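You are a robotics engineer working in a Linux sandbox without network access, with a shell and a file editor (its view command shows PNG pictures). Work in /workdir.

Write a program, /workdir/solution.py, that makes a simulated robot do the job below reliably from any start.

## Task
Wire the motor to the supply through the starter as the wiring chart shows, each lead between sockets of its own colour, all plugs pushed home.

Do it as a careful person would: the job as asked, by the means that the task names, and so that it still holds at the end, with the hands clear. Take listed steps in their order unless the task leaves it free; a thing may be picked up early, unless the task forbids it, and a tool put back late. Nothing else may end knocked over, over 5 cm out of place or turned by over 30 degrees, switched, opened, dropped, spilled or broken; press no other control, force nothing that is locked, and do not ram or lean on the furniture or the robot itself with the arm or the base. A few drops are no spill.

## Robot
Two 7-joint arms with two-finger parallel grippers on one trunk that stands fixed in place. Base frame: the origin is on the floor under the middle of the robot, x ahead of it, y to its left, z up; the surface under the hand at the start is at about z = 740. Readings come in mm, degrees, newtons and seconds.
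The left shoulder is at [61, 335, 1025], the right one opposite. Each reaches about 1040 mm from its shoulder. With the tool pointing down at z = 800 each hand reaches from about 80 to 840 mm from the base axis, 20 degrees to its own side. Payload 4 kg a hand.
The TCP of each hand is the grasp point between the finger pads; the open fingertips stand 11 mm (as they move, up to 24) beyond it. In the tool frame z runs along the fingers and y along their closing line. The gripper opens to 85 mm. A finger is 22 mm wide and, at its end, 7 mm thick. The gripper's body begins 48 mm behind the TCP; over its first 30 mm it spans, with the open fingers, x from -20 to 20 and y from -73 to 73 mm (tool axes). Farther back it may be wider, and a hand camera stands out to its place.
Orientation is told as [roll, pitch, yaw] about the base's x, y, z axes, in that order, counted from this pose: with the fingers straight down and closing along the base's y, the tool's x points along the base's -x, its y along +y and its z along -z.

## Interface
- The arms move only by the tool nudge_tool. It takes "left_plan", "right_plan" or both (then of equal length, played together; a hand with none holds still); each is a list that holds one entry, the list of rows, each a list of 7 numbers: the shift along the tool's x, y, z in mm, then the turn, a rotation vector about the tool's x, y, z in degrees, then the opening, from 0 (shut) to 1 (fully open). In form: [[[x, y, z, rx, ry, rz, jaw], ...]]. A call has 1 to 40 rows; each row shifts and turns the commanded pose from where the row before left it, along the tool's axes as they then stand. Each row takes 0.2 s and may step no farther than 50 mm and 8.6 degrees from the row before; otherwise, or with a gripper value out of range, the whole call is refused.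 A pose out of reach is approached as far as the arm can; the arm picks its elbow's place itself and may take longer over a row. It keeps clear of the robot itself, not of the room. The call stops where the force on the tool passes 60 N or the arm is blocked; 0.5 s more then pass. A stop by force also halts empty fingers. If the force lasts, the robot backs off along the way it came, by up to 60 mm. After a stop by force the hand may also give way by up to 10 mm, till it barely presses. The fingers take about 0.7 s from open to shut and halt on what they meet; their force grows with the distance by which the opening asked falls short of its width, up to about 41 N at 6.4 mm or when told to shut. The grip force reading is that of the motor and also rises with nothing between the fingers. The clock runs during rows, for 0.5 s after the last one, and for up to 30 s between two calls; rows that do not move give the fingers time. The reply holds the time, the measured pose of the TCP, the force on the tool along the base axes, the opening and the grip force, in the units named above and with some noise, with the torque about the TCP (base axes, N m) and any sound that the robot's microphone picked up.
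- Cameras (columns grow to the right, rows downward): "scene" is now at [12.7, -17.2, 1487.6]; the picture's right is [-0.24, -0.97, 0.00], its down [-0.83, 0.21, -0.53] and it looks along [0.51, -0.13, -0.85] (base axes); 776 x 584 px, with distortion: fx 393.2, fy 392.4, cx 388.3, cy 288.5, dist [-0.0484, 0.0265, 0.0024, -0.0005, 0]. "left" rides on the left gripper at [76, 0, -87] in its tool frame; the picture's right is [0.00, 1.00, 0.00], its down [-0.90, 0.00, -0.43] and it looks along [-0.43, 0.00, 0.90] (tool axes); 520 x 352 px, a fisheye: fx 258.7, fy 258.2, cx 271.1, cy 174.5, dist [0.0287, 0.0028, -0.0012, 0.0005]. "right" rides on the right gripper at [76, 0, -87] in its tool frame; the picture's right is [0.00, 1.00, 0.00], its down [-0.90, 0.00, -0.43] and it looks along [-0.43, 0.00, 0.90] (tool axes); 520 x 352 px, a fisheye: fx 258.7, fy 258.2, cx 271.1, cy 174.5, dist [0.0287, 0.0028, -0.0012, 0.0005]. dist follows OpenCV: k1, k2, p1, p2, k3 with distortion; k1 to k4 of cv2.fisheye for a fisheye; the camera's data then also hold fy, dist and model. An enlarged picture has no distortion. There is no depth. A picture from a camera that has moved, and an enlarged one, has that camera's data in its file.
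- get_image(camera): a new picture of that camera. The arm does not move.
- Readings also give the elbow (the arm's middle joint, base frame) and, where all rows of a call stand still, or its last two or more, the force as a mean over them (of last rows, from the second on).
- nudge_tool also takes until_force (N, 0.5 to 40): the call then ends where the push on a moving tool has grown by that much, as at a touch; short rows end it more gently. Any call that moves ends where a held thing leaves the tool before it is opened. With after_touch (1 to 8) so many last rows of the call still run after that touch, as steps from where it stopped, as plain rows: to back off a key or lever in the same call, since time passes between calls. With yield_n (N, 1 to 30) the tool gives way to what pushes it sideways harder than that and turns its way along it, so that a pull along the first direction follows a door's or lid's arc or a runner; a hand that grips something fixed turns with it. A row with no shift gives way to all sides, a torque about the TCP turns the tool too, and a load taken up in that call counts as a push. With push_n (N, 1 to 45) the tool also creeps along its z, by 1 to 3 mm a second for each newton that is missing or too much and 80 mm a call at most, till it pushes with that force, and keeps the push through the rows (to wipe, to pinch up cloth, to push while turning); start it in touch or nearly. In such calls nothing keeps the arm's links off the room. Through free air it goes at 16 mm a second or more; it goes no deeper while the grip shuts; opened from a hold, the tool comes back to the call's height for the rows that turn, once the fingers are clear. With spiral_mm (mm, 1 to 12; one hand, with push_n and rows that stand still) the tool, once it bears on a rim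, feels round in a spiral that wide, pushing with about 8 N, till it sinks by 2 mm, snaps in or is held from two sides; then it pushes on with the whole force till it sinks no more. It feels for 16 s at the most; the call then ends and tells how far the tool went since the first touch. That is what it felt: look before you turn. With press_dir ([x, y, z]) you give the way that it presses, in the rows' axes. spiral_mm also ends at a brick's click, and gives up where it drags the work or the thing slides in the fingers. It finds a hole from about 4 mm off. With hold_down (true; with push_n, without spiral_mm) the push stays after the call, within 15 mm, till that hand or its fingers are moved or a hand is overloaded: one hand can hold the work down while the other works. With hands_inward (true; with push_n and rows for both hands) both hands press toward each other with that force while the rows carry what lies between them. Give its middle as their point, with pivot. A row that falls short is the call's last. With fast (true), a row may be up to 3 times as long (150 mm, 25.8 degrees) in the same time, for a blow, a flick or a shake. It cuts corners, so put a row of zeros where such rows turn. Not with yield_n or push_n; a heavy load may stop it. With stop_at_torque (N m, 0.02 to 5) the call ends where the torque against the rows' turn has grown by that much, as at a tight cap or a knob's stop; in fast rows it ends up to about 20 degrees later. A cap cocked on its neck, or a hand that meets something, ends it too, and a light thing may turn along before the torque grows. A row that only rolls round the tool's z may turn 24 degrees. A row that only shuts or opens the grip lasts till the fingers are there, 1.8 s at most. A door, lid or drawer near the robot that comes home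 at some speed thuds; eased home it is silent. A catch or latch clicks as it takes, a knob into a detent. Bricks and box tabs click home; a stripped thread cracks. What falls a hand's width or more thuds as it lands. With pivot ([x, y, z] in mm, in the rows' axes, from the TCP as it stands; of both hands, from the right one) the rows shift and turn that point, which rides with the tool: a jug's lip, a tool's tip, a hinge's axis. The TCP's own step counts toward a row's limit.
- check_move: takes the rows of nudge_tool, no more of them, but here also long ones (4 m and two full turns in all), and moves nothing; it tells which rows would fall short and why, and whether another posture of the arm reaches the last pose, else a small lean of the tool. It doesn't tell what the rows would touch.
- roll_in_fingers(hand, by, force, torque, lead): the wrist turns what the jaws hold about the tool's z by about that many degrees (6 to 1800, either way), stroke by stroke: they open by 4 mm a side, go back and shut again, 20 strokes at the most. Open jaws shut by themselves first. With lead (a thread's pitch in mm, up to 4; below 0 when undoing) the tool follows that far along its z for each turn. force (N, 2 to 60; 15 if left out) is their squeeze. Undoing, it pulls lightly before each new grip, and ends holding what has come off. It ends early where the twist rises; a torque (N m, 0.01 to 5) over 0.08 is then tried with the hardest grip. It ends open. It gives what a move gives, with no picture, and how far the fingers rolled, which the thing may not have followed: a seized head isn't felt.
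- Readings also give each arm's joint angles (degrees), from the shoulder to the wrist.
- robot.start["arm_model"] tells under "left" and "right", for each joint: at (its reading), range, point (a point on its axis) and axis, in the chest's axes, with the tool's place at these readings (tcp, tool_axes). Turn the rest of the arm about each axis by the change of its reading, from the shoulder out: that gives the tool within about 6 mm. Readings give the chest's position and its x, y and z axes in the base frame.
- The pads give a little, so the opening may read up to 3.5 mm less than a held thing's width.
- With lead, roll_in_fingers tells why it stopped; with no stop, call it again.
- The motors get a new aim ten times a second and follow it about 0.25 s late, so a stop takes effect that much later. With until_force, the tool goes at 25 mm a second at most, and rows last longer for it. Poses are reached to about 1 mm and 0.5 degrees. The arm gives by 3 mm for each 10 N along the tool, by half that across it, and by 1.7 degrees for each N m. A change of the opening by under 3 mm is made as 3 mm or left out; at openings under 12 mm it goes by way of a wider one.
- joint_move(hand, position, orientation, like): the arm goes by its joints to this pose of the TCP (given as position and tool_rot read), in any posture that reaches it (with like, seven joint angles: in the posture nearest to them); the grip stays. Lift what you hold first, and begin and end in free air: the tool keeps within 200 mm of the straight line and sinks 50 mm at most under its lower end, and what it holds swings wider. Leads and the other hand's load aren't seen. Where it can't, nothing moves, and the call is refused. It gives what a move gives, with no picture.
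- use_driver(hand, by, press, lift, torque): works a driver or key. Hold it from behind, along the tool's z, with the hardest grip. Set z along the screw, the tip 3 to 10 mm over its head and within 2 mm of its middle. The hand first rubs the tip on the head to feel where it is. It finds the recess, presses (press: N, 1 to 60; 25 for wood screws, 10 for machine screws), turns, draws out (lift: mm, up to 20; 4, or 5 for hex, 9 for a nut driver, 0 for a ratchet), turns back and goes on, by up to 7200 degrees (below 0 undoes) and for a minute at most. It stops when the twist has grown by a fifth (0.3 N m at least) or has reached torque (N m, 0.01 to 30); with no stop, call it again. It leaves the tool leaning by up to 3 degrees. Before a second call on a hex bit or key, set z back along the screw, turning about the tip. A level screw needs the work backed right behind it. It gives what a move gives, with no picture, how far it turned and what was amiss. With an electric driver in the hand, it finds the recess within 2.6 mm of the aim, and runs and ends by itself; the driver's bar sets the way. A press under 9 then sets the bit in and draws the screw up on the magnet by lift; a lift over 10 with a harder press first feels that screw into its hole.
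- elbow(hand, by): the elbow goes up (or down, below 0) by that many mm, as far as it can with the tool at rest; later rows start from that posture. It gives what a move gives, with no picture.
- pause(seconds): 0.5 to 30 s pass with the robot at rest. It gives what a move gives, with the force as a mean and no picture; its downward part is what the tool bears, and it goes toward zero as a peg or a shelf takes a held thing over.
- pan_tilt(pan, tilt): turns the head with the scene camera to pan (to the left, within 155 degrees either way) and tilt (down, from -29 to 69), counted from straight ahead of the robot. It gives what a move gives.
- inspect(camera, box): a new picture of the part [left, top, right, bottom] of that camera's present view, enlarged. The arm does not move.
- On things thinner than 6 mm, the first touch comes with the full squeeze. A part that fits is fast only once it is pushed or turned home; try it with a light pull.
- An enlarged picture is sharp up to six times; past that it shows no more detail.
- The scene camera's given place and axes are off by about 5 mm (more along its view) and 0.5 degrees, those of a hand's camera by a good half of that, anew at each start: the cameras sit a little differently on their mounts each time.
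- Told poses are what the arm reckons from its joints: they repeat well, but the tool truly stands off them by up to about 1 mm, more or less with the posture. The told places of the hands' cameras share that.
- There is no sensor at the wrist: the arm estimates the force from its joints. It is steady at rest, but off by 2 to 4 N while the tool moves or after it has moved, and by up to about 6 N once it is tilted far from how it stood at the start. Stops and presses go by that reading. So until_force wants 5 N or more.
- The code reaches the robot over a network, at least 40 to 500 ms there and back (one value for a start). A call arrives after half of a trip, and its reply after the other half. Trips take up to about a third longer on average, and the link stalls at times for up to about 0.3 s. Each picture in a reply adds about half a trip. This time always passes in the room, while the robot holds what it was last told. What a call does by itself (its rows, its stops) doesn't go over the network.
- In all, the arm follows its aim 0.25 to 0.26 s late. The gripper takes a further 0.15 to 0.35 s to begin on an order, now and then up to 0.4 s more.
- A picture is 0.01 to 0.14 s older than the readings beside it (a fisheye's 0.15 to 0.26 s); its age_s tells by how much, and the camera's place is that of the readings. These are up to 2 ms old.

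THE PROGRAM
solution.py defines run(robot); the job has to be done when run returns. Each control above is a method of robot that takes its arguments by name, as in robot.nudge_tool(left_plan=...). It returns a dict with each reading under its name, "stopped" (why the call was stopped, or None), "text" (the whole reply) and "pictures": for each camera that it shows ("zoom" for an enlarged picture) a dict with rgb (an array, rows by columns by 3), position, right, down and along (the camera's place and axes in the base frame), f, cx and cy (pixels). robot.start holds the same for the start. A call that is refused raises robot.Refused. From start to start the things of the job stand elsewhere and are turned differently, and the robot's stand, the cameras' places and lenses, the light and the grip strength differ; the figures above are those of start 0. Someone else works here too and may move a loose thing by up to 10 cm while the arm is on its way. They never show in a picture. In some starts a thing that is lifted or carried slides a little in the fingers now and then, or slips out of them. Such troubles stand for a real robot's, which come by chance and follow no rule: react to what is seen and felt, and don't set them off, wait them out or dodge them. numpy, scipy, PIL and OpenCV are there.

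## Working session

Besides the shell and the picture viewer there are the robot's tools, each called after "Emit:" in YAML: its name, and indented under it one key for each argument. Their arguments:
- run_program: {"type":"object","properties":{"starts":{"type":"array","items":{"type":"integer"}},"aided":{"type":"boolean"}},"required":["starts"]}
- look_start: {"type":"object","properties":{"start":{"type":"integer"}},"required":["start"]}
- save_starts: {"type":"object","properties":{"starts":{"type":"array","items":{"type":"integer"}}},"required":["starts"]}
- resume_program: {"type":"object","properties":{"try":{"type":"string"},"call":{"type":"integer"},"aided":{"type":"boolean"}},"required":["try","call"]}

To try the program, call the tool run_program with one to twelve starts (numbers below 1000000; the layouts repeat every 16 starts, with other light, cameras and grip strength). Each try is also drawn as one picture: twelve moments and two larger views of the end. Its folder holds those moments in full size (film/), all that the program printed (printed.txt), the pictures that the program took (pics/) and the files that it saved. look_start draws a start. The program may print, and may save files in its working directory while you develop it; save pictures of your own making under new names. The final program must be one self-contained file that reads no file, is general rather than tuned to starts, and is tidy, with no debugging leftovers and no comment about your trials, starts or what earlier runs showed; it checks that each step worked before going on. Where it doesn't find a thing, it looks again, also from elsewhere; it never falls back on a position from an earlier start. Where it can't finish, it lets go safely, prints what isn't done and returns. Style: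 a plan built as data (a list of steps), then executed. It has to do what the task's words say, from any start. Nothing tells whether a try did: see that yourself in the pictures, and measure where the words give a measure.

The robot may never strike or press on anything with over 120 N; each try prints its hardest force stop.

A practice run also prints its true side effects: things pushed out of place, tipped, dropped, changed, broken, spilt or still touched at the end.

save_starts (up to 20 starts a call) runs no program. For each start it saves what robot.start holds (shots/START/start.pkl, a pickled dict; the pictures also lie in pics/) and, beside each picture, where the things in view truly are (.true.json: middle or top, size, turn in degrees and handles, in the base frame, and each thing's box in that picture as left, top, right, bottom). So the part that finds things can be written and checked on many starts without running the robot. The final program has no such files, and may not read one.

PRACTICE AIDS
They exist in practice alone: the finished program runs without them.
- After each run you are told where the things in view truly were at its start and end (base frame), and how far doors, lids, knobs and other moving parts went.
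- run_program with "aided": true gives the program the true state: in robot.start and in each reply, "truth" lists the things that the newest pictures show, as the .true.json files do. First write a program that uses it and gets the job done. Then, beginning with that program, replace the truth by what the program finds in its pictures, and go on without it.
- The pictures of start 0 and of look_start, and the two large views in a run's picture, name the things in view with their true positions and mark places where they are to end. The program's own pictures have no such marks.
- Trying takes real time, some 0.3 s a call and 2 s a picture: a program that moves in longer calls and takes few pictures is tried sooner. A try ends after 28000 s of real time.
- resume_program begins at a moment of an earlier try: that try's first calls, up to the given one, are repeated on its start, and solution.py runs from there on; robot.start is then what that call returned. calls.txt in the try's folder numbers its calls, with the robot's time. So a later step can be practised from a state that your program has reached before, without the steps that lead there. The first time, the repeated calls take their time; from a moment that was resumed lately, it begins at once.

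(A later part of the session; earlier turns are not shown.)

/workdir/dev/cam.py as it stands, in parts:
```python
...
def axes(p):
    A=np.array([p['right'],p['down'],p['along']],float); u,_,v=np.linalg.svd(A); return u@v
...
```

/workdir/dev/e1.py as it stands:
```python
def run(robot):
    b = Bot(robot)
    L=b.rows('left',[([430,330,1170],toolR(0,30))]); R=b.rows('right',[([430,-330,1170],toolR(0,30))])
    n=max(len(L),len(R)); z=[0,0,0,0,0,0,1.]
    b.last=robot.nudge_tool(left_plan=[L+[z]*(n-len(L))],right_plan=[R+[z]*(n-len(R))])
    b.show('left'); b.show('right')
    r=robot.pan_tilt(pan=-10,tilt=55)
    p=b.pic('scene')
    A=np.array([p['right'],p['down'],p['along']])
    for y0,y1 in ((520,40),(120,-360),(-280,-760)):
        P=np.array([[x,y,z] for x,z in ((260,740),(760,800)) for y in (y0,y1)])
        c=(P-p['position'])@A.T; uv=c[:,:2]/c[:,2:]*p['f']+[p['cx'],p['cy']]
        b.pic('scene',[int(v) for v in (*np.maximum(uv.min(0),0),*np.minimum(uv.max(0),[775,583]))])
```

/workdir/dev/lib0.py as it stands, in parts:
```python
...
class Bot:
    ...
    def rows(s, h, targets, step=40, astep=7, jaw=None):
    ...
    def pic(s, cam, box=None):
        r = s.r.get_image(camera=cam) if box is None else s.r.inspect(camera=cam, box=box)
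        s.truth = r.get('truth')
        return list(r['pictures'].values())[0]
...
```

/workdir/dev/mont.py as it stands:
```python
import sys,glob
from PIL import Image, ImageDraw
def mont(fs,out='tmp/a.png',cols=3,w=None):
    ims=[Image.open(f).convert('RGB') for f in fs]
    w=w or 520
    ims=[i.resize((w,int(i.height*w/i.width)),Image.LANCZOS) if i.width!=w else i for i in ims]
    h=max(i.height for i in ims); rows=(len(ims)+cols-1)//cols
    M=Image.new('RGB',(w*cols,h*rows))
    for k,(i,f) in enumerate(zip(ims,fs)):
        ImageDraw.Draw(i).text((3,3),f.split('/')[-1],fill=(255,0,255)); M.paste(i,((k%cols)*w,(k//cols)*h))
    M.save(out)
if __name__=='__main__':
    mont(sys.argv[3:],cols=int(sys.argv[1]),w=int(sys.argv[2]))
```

Emit:
run_program:
  starts: [8,9,10,11,12,13,14,15]

```text
start 8: the program ran to its end; ended at 5 s after 6 calls; force stops 0; side effects: none; picture: runs/012_start8/film.png
truly, at the start (base frame, mm): yellow lead middle [495.0, -89.0, 743.0]; yellow plug middle [604.0, -46.0, 747.0], turned -79.0 degrees; yellow plug middle [612.0, -91.0, 747.0], turned -79.0 degrees; green lead middle [633.0, 245.0, 743.0]; green plug middle [733.0, 306.0, 747.0], turned -70.0 degrees; green plug middle [749.0, 262.0, 747.0], turned -70.0 degrees; red lead middle [512.0, -285.0, 744.0]; red plug middle [613.0, -229.0, 747.0], turned -70.0 degrees; red plug middle [630.0, -271.0, 747.0], turned -73.0 degrees; blue lead middle [560.0, 143.0, 745.0]; blue plug middle [678.0, 170.0, 747.0], turned -85.0 degrees; blue plug middle [669.0, 131.0, 747.0], turned -81.0 degrees; black lead middle [455.0, -487.0, 743.0]; black plug middle [560.0, -434.0, 747.0], turned -75.0 degrees; black plug middle [572.0, -478.0, 747.0], turned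 -75.0 degrees; yellow lead middle [473.0, -304.0, 743.0]
truly, at the end (base frame, mm): yellow lead middle [495.0, -89.0, 743.0]; yellow plug middle [604.0, -46.0, 747.0], turned -79.0 degrees; yellow plug middle [612.0, -91.0, 747.0], turned -79.0 degrees; green lead middle [633.0, 245.0, 743.0]; green plug middle [733.0, 306.0, 747.0], turned -70.0 degrees; green plug middle [749.0, 262.0, 747.0], turned -70.0 degrees; red lead middle [512.0, -285.0, 744.0]; red plug middle [613.0, -229.0, 747.0], turned -70.0 degrees; red plug middle [630.0, -271.0, 747.0], turned -73.0 degrees; blue lead middle [560.0, 143.0, 745.0]; blue plug middle [678.0, 170.0, 747.0], turned -85.0 degrees; blue plug middle [669.0, 131.0, 747.0], turned -81.0 degrees; black lead middle [455.0, -487.0, 743.0]; black plug middle [560.0, -434.0, 747.0], turned -75.0 degrees; black plug middle [572.0, -478.0, 747.0], turned -75.0 degrees; yellow lead middle [473.0, -304.0, 743.0]
t 3.2 left [429.7, 330.5, 1170.0] [-0.2, -29.9, -0.1] F [-1.4, -3.4, 0.3] w 85.1 0.1  err [-0.3  0.5  0. ]  []
t 3.2 right [430.1, -330.1, 1170.0] [0.0, -30.1, 0.1] F [-2.6, 0.1, -1.5] w 85.1 0.0  err [ 0.1 -0.1  0. ]  []

start 9: the program ran to its end; ended at 6 s after 6 calls; force stops 0; side effects: none; picture: runs/012_start9/film.png
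truly, at the start (base frame, mm): yellow lead middle [381.0, 7.0, 743.0]; yellow plug middle [497.0, 18.0, 747.0], turned -96.0 degrees; yellow plug middle [493.0, -27.0, 747.0], turned -96.0 degrees; green lead middle [500.0, 338.0, 743.0]; green plug middle [616.0, 355.0, 747.0], turned -92.0 degrees; green plug middle [614.0, 309.0, 747.0], turned -92.0 degrees; red lead middle [389.0, -201.0, 743.0]; red plug middle [505.0, -187.0, 747.0], turned -94.0 degrees; red plug middle [501.0, -233.0, 747.0], turned -94.0 degrees; blue lead middle [341.0, 205.0, 743.0]; blue plug middle [458.0, 200.0, 747.0], turned -104.0 degrees; blue plug middle [447.0, 155.0, 747.0], turned -104.0 degrees; black lead middle [296.0, -366.0, 743.0]; black plug middle [413.0, -364.0, 747.0], turned -100.0 degrees; black plug middle [405.0, -409.0, 747.0], turned -100.0 degrees; yellow lead middle [324.0, -269.0, 743.0]
truly, at the end (base frame, mm): yellow lead middle [381.0, 7.0, 743.0]; yellow plug middle [497.0, 18.0, 747.0], turned -96.0 degrees; yellow plug middle [493.0, -27.0, 747.0], turned -96.0 degrees; green lead middle [500.0, 338.0, 743.0]; green plug middle [616.0, 355.0, 747.0], turned -92.0 degrees; green plug middle [614.0, 309.0, 747.0], turned -92.0 degrees; red lead middle [389.0, -201.0, 743.0]; red plug middle [505.0, -187.0, 747.0], turned -94.0 degrees; red plug middle [501.0, -233.0, 747.0], turned -94.0 degrees; blue lead middle [341.0, 205.0, 743.0]; blue plug middle [458.0, 200.0, 747.0], turned -104.0 degrees; blue plug middle [447.0, 155.0, 747.0], turned -104.0 degrees; black lead middle [296.0, -366.0, 743.0]; black plug middle [413.0, -364.0, 747.0], turned -100.0 degrees; black plug middle [405.0, -409.0, 747.0], turned -100.0 degrees; yellow lead middle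 [324.0, -269.0, 743.0]
t 3.2 left [429.8, 330.1, 1170.0] [-0.1, -29.8, -0.2] F [0.9, -2.7, 0.2] w 85.2 0.0  err [-0.2  0.1  0. ]  []
t 3.2 right [429.5, -329.1, 1170.2] [0.2, -30.1, 0.1] F [0.6, 0.8, 0.0] w 85.2 0.1  err [-0.5  0.9  0.2]  []

start 10: the program ran to its end; ended at 5 s after 6 calls; force stops 0; side effects: none; picture: runs/012_start10/film.png
truly, at the start (base frame, mm): yellow lead middle [444.0, 27.0, 743.0]; yellow plug middle [560.0, 17.0, 747.0], turned -106.0 degrees; yellow plug middle [548.0, -27.0, 747.0], turned -106.0 degrees; green lead middle [551.0, 411.0, 743.0]; green plug middle [659.0, 367.0, 747.0], turned -124.0 degrees; green plug middle [634.0, 328.0, 747.0], turned -124.0 degrees; red lead middle [404.0, -144.0, 747.0]; red plug middle [509.0, -179.0, 747.0], turned 81.0 degrees; red plug middle [460.0, -237.0, 747.0], turned 20.0 degrees; blue lead middle [444.0, 198.0, 743.0]; blue plug middle [556.0, 231.0, 747.0], turned -85.0 degrees; blue plug middle [560.0, 185.0, 747.0], turned -85.0 degrees; black lead middle [377.0, -423.0, 743.0]; black plug middle [488.0, -385.0, 747.0], turned -82.0 degrees; black plug middle [494.0, -430.0, 747.0], turned -82.0 degrees; yellow lead middle [363.0, -271.0, 743.0]
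truly, at the end (base frame, mm): yellow lead middle [444.0, 27.0, 743.0]; yellow plug middle [560.0, 17.0, 747.0], turned -106.0 degrees; yellow plug middle [548.0, -27.0, 747.0], turned -106.0 degrees; green lead middle [551.0, 411.0, 743.0]; green plug middle [659.0, 367.0, 747.0], turned -124.0 degrees; green plug middle [634.0, 328.0, 747.0], turned -124.0 degrees; red lead middle [404.0, -144.0, 747.0]; red plug middle [509.0, -179.0, 747.0], turned 81.0 degrees; red plug middle [460.0, -237.0, 747.0], turned 20.0 degrees; blue lead middle [444.0, 198.0, 743.0]; blue plug middle [556.0, 231.0, 747.0], turned -85.0 degrees; blue plug middle [560.0, 185.0, 747.0], turned -85.0 degrees; black lead middle [377.0, -423.0, 743.0]; black plug middle [488.0, -385.0, 747.0], turned -82.0 degrees; black plug middle [494.0, -430.0, 747.0], turned -82.0 degrees; yellow lead middle [363.0, -271.0, 743.0]
t 2.4 left [429.6, 330.7, 1170.2] [0.2, -30.2, 0.1] F [0.8, -0.3, -0.7] w 85.1 0.0  err [-0.4  0.7  0.2]  []
t 2.4 right [429.9, -330.0, 1169.7] [0.3, -29.8, -0.1] F [-0.5, 1.2, 0.0] w 85.1 0.1  err [-0.1  0.  -0.3]  []

start 11: the program ran to its end; ended at 4 s after 6 calls; force stops 0; side effects: none; picture: runs/012_start11/film.png
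truly, at the start (base frame, mm): yellow lead middle [523.0, 11.0, 743.0]; yellow plug middle [625.0, 65.0, 747.0], turned -74.0 degrees; yellow plug middle [640.0, 23.0, 747.0], turned -73.0 degrees; green lead middle [487.0, 316.0, 743.0]; green plug middle [579.0, 388.0, 747.0], turned -63.0 degrees; green plug middle [600.0, 347.0, 747.0], turned -63.0 degrees; red lead middle [466.0, -137.0, 743.0]; red plug middle [580.0, -111.0, 747.0], turned -88.0 degrees; red plug middle [581.0, -157.0, 747.0], turned -88.0 degrees; blue lead middle [384.0, 168.0, 743.0]; blue plug middle [481.0, 232.0, 747.0], turned -68.0 degrees; blue plug middle [499.0, 189.0, 747.0], turned -68.0 degrees; black lead middle [542.0, -405.0, 743.0]; black plug middle [656.0, -382.0, 747.0], turned -90.0 degrees; black plug middle [657.0, -428.0, 747.0], turned -90.0 degrees; yellow lead middle [514.0, -278.0, 743.0]
truly, at the end (base frame, mm): yellow lead middle [523.0, 11.0, 743.0]; yellow plug middle [625.0, 65.0, 747.0], turned -74.0 degrees; yellow plug middle [640.0, 23.0, 747.0], turned -73.0 degrees; green lead middle [487.0, 316.0, 743.0]; green plug middle [579.0, 388.0, 747.0], turned -63.0 degrees; green plug middle [600.0, 347.0, 747.0], turned -63.0 degrees; red lead middle [466.0, -137.0, 743.0]; red plug middle [580.0, -111.0, 747.0], turned -88.0 degrees; red plug middle [581.0, -157.0, 747.0], turned -88.0 degrees; blue lead middle [384.0, 168.0, 743.0]; blue plug middle [481.0, 232.0, 747.0], turned -68.0 degrees; blue plug middle [499.0, 189.0, 747.0], turned -68.0 degrees; black lead middle [542.0, -405.0, 743.0]; black plug middle [656.0, -382.0, 747.0], turned -90.0 degrees; black plug middle [657.0, -428.0, 747.0], turned -90.0 degrees; yellow lead middle [514.0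, -278.0, 743.0]
t 2.2 left [430.2, 330.0, 1170.4] [-0.2, -30.0, 0.1] F [-0.2, 0.6, 1.8] w 85.2 0.1  err [0.2 0.  0.4]  []
t 2.2 right [430.0, -329.4, 1169.9] [0.0, -30.0, 0.3] F [-2.2, 0.8, -0.2] w 85.2 0.0  err [ 0.   0.6 -0.1]  []

start 12: the program ran to its end; ended at 5 s after 6 calls; force stops 0; side effects: none; picture: runs/012_start12/film.png
truly, at the start (base frame, mm): yellow lead middle [466.0, 119.0, 745.0]; yellow plug middle [581.0, 108.0, 747.0], turned -105.0 degrees; yellow plug middle [569.0, 64.0, 747.0], turned -108.0 degrees; green lead middle [426.0, 382.0, 743.0]; green plug middle [542.0, 393.0, 747.0], turned -95.0 degrees; green plug middle [538.0, 348.0, 747.0], turned -95.0 degrees; red lead middle [428.0, -124.0, 743.0]; red plug middle [541.0, -96.0, 747.0], turned -87.0 degrees; red plug middle [544.0, -141.0, 747.0], turned -87.0 degrees; blue lead middle [411.0, 279.0, 743.0]; blue plug middle [527.0, 296.0, 747.0], turned -93.0 degrees; blue plug middle [525.0, 250.0, 747.0], turned -93.0 degrees; black lead middle [441.0, -354.0, 743.0]; black plug middle [528.0, -276.0, 747.0], turned -59.0 degrees; black plug middle [551.0, -316.0, 747.0], turned -59.0 degrees; yellow lead middle [421.0, -201.0, 743.0]
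truly, at the end (base frame, mm): yellow lead middle [466.0, 119.0, 745.0]; yellow plug middle [581.0, 108.0, 747.0], turned -105.0 degrees; yellow plug middle [569.0, 64.0, 747.0], turned -108.0 degrees; green lead middle [426.0, 382.0, 743.0]; green plug middle [542.0, 393.0, 747.0], turned -95.0 degrees; green plug middle [538.0, 348.0, 747.0], turned -95.0 degrees; red lead middle [428.0, -124.0, 743.0]; red plug middle [541.0, -96.0, 747.0], turned -87.0 degrees; red plug middle [544.0, -141.0, 747.0], turned -87.0 degrees; blue lead middle [411.0, 279.0, 743.0]; blue plug middle [527.0, 296.0, 747.0], turned -93.0 degrees; blue plug middle [525.0, 250.0, 747.0], turned -93.0 degrees; black lead middle [441.0, -354.0, 743.0]; black plug middle [528.0, -276.0, 747.0], turned -59.0 degrees; black plug middle [551.0, -316.0, 747.0], turned -59.0 degrees; yellow lead middle [421.0, -201.0, 743.0]
t 2.5 left [429.8, 330.2, 1170.0] [-0.4, -29.9, 0.2] F [1.7, 0.0, -0.4] w 85.2 0.0  err [-0.2  0.2  0. ]  []
t 2.5 right [429.8, -330.5, 1169.8] [0.2, -29.8, -0.2] F [-1.2, -0.9, -0.5] w 85.2 0.0  err [-0.2 -0.5 -0.2]  []

start 13: the program ran to its end; ended at 6 s after 6 calls; force stops 0; side effects: none; picture: runs/012_start13/film.png
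truly, at the start (base frame, mm): yellow lead middle [567.0, 40.0, 743.0]; yellow plug middle [684.0, 50.0, 747.0], turned -96.0 degrees; yellow plug middle [679.0, 5.0, 747.0], turned -96.0 degrees; green lead middle [593.0, 417.0, 743.0]; green plug middle [709.0, 402.0, 747.0], turned -108.0 degrees; green plug middle [695.0, 359.0, 747.0], turned -108.0 degrees; red lead middle [537.0, -119.0, 743.0]; red plug middle [653.0, -118.0, 747.0], turned -98.0 degrees; red plug middle [646.0, -162.0, 747.0], turned -103.0 degrees; blue lead middle [508.0, 264.0, 743.0]; blue plug middle [625.0, 274.0, 747.0], turned -96.0 degrees; blue plug middle [620.0, 229.0, 747.0], turned -96.0 degrees; black lead middle [440.0, -292.0, 743.0]; black plug middle [556.0, -304.0, 747.0], turned -107.0 degrees; black plug middle [542.0, -348.0, 747.0], turned -107.0 degrees; yellow lead middle [542.0, -205.0, 743.0]
truly, at the end (base frame, mm): yellow lead middle [567.0, 40.0, 743.0]; yellow plug middle [684.0, 50.0, 747.0], turned -96.0 degrees; yellow plug middle [679.0, 5.0, 747.0], turned -96.0 degrees; green lead middle [593.0, 417.0, 743.0]; green plug middle [709.0, 402.0, 747.0], turned -108.0 degrees; green plug middle [695.0, 359.0, 747.0], turned -108.0 degrees; red lead middle [537.0, -119.0, 743.0]; red plug middle [653.0, -118.0, 747.0], turned -98.0 degrees; red plug middle [646.0, -162.0, 747.0], turned -103.0 degrees; blue lead middle [508.0, 264.0, 743.0]; blue plug middle [625.0, 274.0, 747.0], turned -96.0 degrees; blue plug middle [620.0, 229.0, 747.0], turned -96.0 degrees; black lead middle [440.0, -292.0, 743.0]; black plug middle [556.0, -304.0, 747.0], turned -107.0 degrees; black plug middle [542.0, -348.0, 747.0], turned -107.0 degrees; yellow lead middle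 [542.0, -205.0, 743.0]
t 3.8 left [429.8, 330.0, 1169.9] [0.1, -30.1, 0.0] F [0.8, -0.4, 0.4] w 85.1 0.0  err [-0.2  0.  -0.1]  []
t 3.8 right [430.4, -329.2, 1169.8] [0.2, -29.8, 0.1] F [0.6, 0.5, -0.2] w 85.1 0.0  err [ 0.4  0.8 -0.2]  []

start 14: the program ran to its end; ended at 6 s after 6 calls; force stops 0; side effects: none; picture: runs/012_start14/film.png
truly, at the start (base frame, mm): yellow lead middle [564.0, -144.0, 744.0]; yellow plug middle [676.0, -104.0, 747.0], turned -80.0 degrees; yellow plug middle [680.0, -149.0, 747.0], turned -80.0 degrees; green lead middle [538.0, 206.0, 743.0]; green plug middle [648.0, 246.0, 747.0], turned -81.0 degrees; green plug middle [655.0, 200.0, 747.0], turned -81.0 degrees; red lead middle [571.0, -296.0, 743.0]; red plug middle [689.0, -273.0, 747.0], turned -88.0 degrees; red plug middle [683.0, -319.0, 747.0], turned -89.0 degrees; blue lead middle [512.0, 74.0, 743.0]; blue plug middle [621.0, 112.0, 747.0], turned -83.0 degrees; blue plug middle [629.0, 67.0, 747.0], turned -82.0 degrees; black lead middle [551.0, -523.0, 743.0]; black plug middle [665.0, -500.0, 747.0], turned -90.0 degrees; black plug middle [666.0, -546.0, 747.0], turned -90.0 degrees; yellow lead middle [497.0, -327.0, 745.0]
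truly, at the end (base frame, mm): yellow lead middle [564.0, -144.0, 744.0]; yellow plug middle [676.0, -104.0, 747.0], turned -80.0 degrees; yellow plug middle [680.0, -149.0, 747.0], turned -80.0 degrees; green lead middle [538.0, 206.0, 743.0]; green plug middle [648.0, 246.0, 747.0], turned -81.0 degrees; green plug middle [655.0, 200.0, 747.0], turned -81.0 degrees; red lead middle [571.0, -296.0, 743.0]; red plug middle [689.0, -273.0, 747.0], turned -88.0 degrees; red plug middle [683.0, -319.0, 747.0], turned -89.0 degrees; blue lead middle [512.0, 74.0, 743.0]; blue plug middle [621.0, 112.0, 747.0], turned -83.0 degrees; blue plug middle [629.0, 67.0, 747.0], turned -82.0 degrees; black lead middle [551.0, -523.0, 743.0]; black plug middle [665.0, -500.0, 747.0], turned -90.0 degrees; black plug middle [666.0, -546.0, 747.0], turned -90.0 degrees; yellow lead middle [497.0, -327.0, 745.0]
t 2.4 left [430.0, 330.9, 1170.4] [0.1, -29.9, 0.0] F [-1.1, -1.6, 0.5] w 85.2 0.1  err [0.  0.9 0.4]  []
t 2.4 right [429.6, -330.8, 1170.7] [0.0, -30.3, 0.0] F [-0.4, -1.4, 0.8] w 85.2 0.1  err [-0.4 -0.8  0.7]  []

start 15: the program ran to its end; ended at 8 s after 6 calls; force stops 0; side effects: none; picture: runs/012_start15/film.png
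truly, at the start (base frame, mm): yellow lead middle [396.0, -118.0, 743.0]; yellow plug middle [510.0, -93.0, 747.0], turned -89.0 degrees; yellow plug middle [511.0, -139.0, 747.0], turned -89.0 degrees; green lead middle [440.0, 156.0, 744.0]; green plug middle [539.0, 214.0, 747.0], turned -70.0 degrees; green plug middle [556.0, 174.0, 747.0], turned -73.0 degrees; red lead middle [384.0, -325.0, 743.0]; red plug middle [488.0, -272.0, 747.0], turned -74.0 degrees; red plug middle [500.0, -316.0, 747.0], turned -74.0 degrees; blue lead middle [434.0, 102.0, 744.0]; blue plug middle [549.0, 101.0, 747.0], turned -102.0 degrees; blue plug middle [545.0, 71.0, 747.0], turned -94.0 degrees; black lead middle [473.0, -506.0, 743.0]; black plug middle [588.0, -486.0, 747.0], turned -91.0 degrees; black plug middle [587.0, -532.0, 747.0], turned -91.0 degrees; yellow lead middle [431.0, -438.0, 743.0]
truly, at the end (base frame, mm): yellow lead middle [396.0, -118.0, 743.0]; yellow plug middle [510.0, -93.0, 747.0], turned -89.0 degrees; yellow plug middle [511.0, -139.0, 747.0], turned -89.0 degrees; green lead middle [440.0, 156.0, 744.0]; green plug middle [539.0, 214.0, 747.0], turned -70.0 degrees; green plug middle [556.0, 174.0, 747.0], turned -73.0 degrees; red lead middle [384.0, -325.0, 743.0]; red plug middle [488.0, -272.0, 747.0], turned -74.0 degrees; red plug middle [500.0, -316.0, 747.0], turned -74.0 degrees; blue lead middle [434.0, 102.0, 744.0]; blue plug middle [549.0, 101.0, 747.0], turned -102.0 degrees; blue plug middle [545.0, 71.0, 747.0], turned -94.0 degrees; black lead middle [473.0, -506.0, 743.0]; black plug middle [588.0, -486.0, 747.0], turned -91.0 degrees; black plug middle [587.0, -532.0, 747.0], turned -91.0 degrees; yellow lead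 middle [431.0, -438.0, 743.0]
t 3.9 left [430.0, 330.0, 1169.7] [-0.1, -30.1, 0.0] F [-1.1, -1.7, 0.5] w 85.2 0.1  err [ 0.   0.  -0.3]  []
t 3.9 right [430.2, -329.8, 1170.2] [0.1, -30.1, -0.1] F [1.6, 1.3, -0.2] w 85.2 0.0  err [0.2 0.2 0.2]  []
```

```bash
cd /workdir; ls runs/012_start8/pics; python3 dev/mont.py 3 520 $(for s in 8 10 13; do ls runs/012_start$s/pics/*.png | tail -n 4 | head -3; done)
```

```text
000_left.json
000_left.png
000_right.json
000_right.png
000_scene.json
000_scene.png
003_scene.json
003_scene.png
004_zoom.json
004_zoom.png
005_zoom.json
005_zoom.png
006_zoom.json
006_zoom.png
```

View /workdir/tmp/a.png

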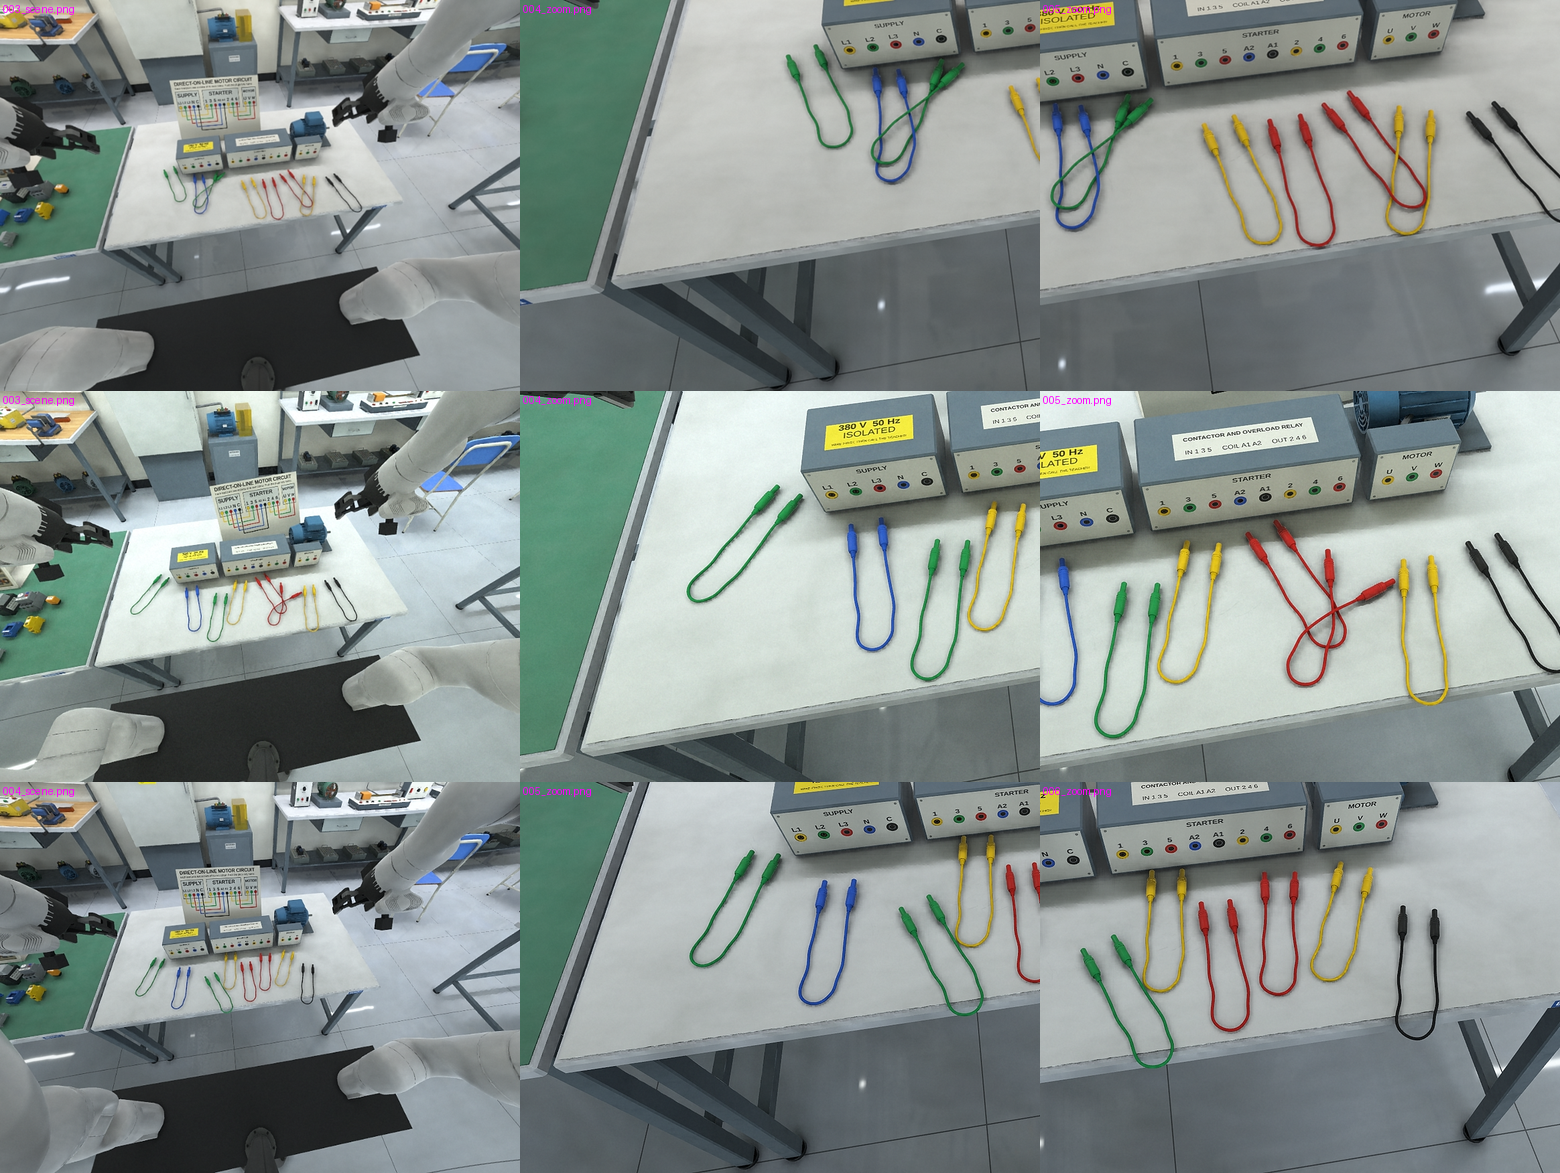

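```bash
cd /workdir; cat > dev/v0.py <<'EOF'
import numpy as np, cv2, json, glob
from PIL import Image
from scipy.spatial.transform import Rotation as Rot
from scipy import ndimage as ndi
from scipy.optimize import least_squares
np.set_printoptions(precision=1, suppress=True, linewidth=160)
def load(path):
    path=path.replace('.png','')
    d=json.load(open(path+'.json')); d={k:(np.array(v,float) if isinstance(v,list) else v) for k,v in d.items()}
    d['rgb']=np.array(Image.open(path+'.png').convert('RGB')); return d
class View:
    def __init__(s, pic, fix=None):
        s.pic=pic; s.rgb=pic['rgb']
        u,_,v=np.linalg.svd(np.array([pic['right'],pic['down'],pic['along']],float))
        s.axes=u@v; s.position=np.array(pic['position'],float)
        if fix is not None:
            s.position=s.position+fix[:3]@s.axes
            s.axes=Rot.from_rotvec(fix[3:6],degrees=True).as_matrix().T@s.axes
        s.f=np.array([pic['f'],pic.get('fy',pic['f'])]); s.c=np.array([pic['cx'],pic['cy']])
        s.model=pic.get('model'); s.dist=np.array(pic.get('dist',[]),float)
    def project(s,P):
        c=(np.asarray(P,float)-s.position)@s.axes.T
        n=c[...,:2]/np.maximum(c[...,2:],1e-3); r2=(n**2).sum(-1,keepdims=True)
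        if s.model=='fisheye':
            r=np.sqrt(r2)+1e-12; t=np.arctan(r)
            n=n*t*np.polyval([*s.dist[::-1],1],t*t)/r
        elif s.model:
            k1,k2,p1,p2,k3=s.dist; x,y=n[...,:1],n[...,1:]
            n=n*(1+r2*(k1+r2*(k2+r2*k3)))+np.concatenate([2*p1*x*y+p2*(r2+2*x*x),p1*(r2+2*y*y)+2*p2*x*y],-1)
        return n*s.f+s.c
    def sample(s,P,img=None):
        uv=s.project(P).astype(np.float32); img=s.rgb if img is None else img
        h,w=img.shape[:2]
        ok=(uv[...,0]>=0)&(uv[...,0]<=w-1)&(uv[...,1]>=0)&(uv[...,1]<=h-1)
        return cv2.remap(img,uv[...,0],uv[...,1],cv2.INTER_LINEAR,borderMode=cv2.BORDER_REPLICATE),ok
COL=['yellow','green','red','blue','black']
SOCK=[0,1,2,3,4, 0,1,2,3,4,0,1,2, 0,1,2]
SY=-36.0*np.array([0,1,2,3,4, 6,7,8,9,10,11,12,13, 15,16,17])
def tints(rgb):
    f=rgb.astype(np.float32); r,g,b=f[...,0],f[...,1],f[...,2]; m=f.max(-1)+10
    return np.stack([(np.minimum(r,g*1.15)-b-np.maximum(0,.55*r-g)*3)/m,(g-np.maximum(r,b))/m*1.6,(r-np.maximum(g,b))/m,(b-np.maximum(r,g))/m*1.4],-1).clip(0,1)
def find_row(v):
    best=(-1,)
    for yaw in np.arange(-24,24.1,1.0):
        Rz=Rot.from_euler('z',yaw,degrees=True).as_matrix()
        X,Y=np.meshgrid(np.arange(380,950,2.),np.arange(600,-900,-2.),indexing='ij')
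        P=np.stack([X,Y,np.full_like(X,785)],-1)@Rz.T
        T=cv2.GaussianBlur(v.sample(P,tints(v.rgb))[0],(0,0),2.0)
        n=T.shape[1]-324-9; S=0
        for c,y in zip(SOCK,SY):
            if c==4: continue
            k=int(-y/2)+9
            S=S+np.minimum(T[:,k:k+n,c]-np.maximum(T[:,k-9:k-9+n,c],T[:,k+9:k+9+n,c]),0.12)
        i,j=np.unravel_index(S.argmax(),S.shape)
        if S[i,j]>best[0]: best=(S[i,j],P[i,j+9],yaw)
    return best
def runs16():
    return [f'runs/{"011" if s<8 else "012"}_start{s}' for s in range(16)]
EOF
cat > tmp/t1.py <<'EOF'
import sys; sys.path.insert(0,'dev')
from v0 import *
import pickle
out=[];rows=[]
for s,d in enumerate(runs16()):
    fs=sorted(glob.glob(d+'/pics/*.png'))[3:]
    V=[View(load(f)) for f in fs]
    sc,o,yaw=find_row(V[0]); print(s,round(float(sc),2),o,yaw); rows.append((o,yaw))
    Rz=Rot.from_euler('z',yaw,degrees=True).as_matrix()
    X,Y=np.meshgrid(np.arange(200,-440,-2.5),np.arange(340,-1000,-2.5),indexing='ij')
    P=np.stack([X,Y,np.full_like(X,740-785)],-1)@Rz.T+o
    im=V[0].sample(P)[0]
    for v in V[1:]:
        a,ok=v.sample(P,cv2.GaussianBlur(v.rgb,(0,0),1)); im[ok]=a[ok]
    for x in (0,-100,-200,-300): im[int((200-x)/2.5),::4]=(255,0,255)
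    for y in (200,0,-200,-400,-600,-800): im[::4,int((340-y)/2.5)]=(255,0,255)
    cv2.putText(im,str(s),(5,20),0,.7,(255,255,0),2)
    out.append(im)
pickle.dump(rows,open('tmp/rows.pkl','wb'))
out+= [out[0]*0]*2
Image.fromarray(np.vstack([np.hstack(out[i*3:i*3+3]) for i in range(6)])).save('tmp/a.png')
EOF
time python3 tmp/t1.py
```

```text
0 1.68 [567.  164.1 785. ] -1.0
1 1.68 [675.4 200.6 785. ] -2.0
2 1.68 [620.4 249.2 785. ] -1.0
3 1.68 [682.  160.3 785. ] -2.0
4 1.68 [568.4 248.1 785. ] -1.0
5 1.68 [579.2 310.  785. ] -2.0
6 1.68 [681.6 200.1 785. ] -1.0
7 1.68 [684.3 168.2 785. ] -2.0
8 1.68 [716.  217.1 785. ] -2.0
9 1.68 [558. 248. 785.] 0.0
10 1.68 [600. 242. 785.] 0.0
11 1.68 [659.5 306.5 785. ] -1.0
12 1.68 [622.2 351.2 785. ] -1.0
13 1.68 [712.7 295.3 785. ] -2.0
14 1.68 [719.8 153.  785. ] -2.0
15 1.68 [600.7 151.5 785. ] -1.0
real	0m33.457s
user	0m32.075s
sys	0m2.389s
```

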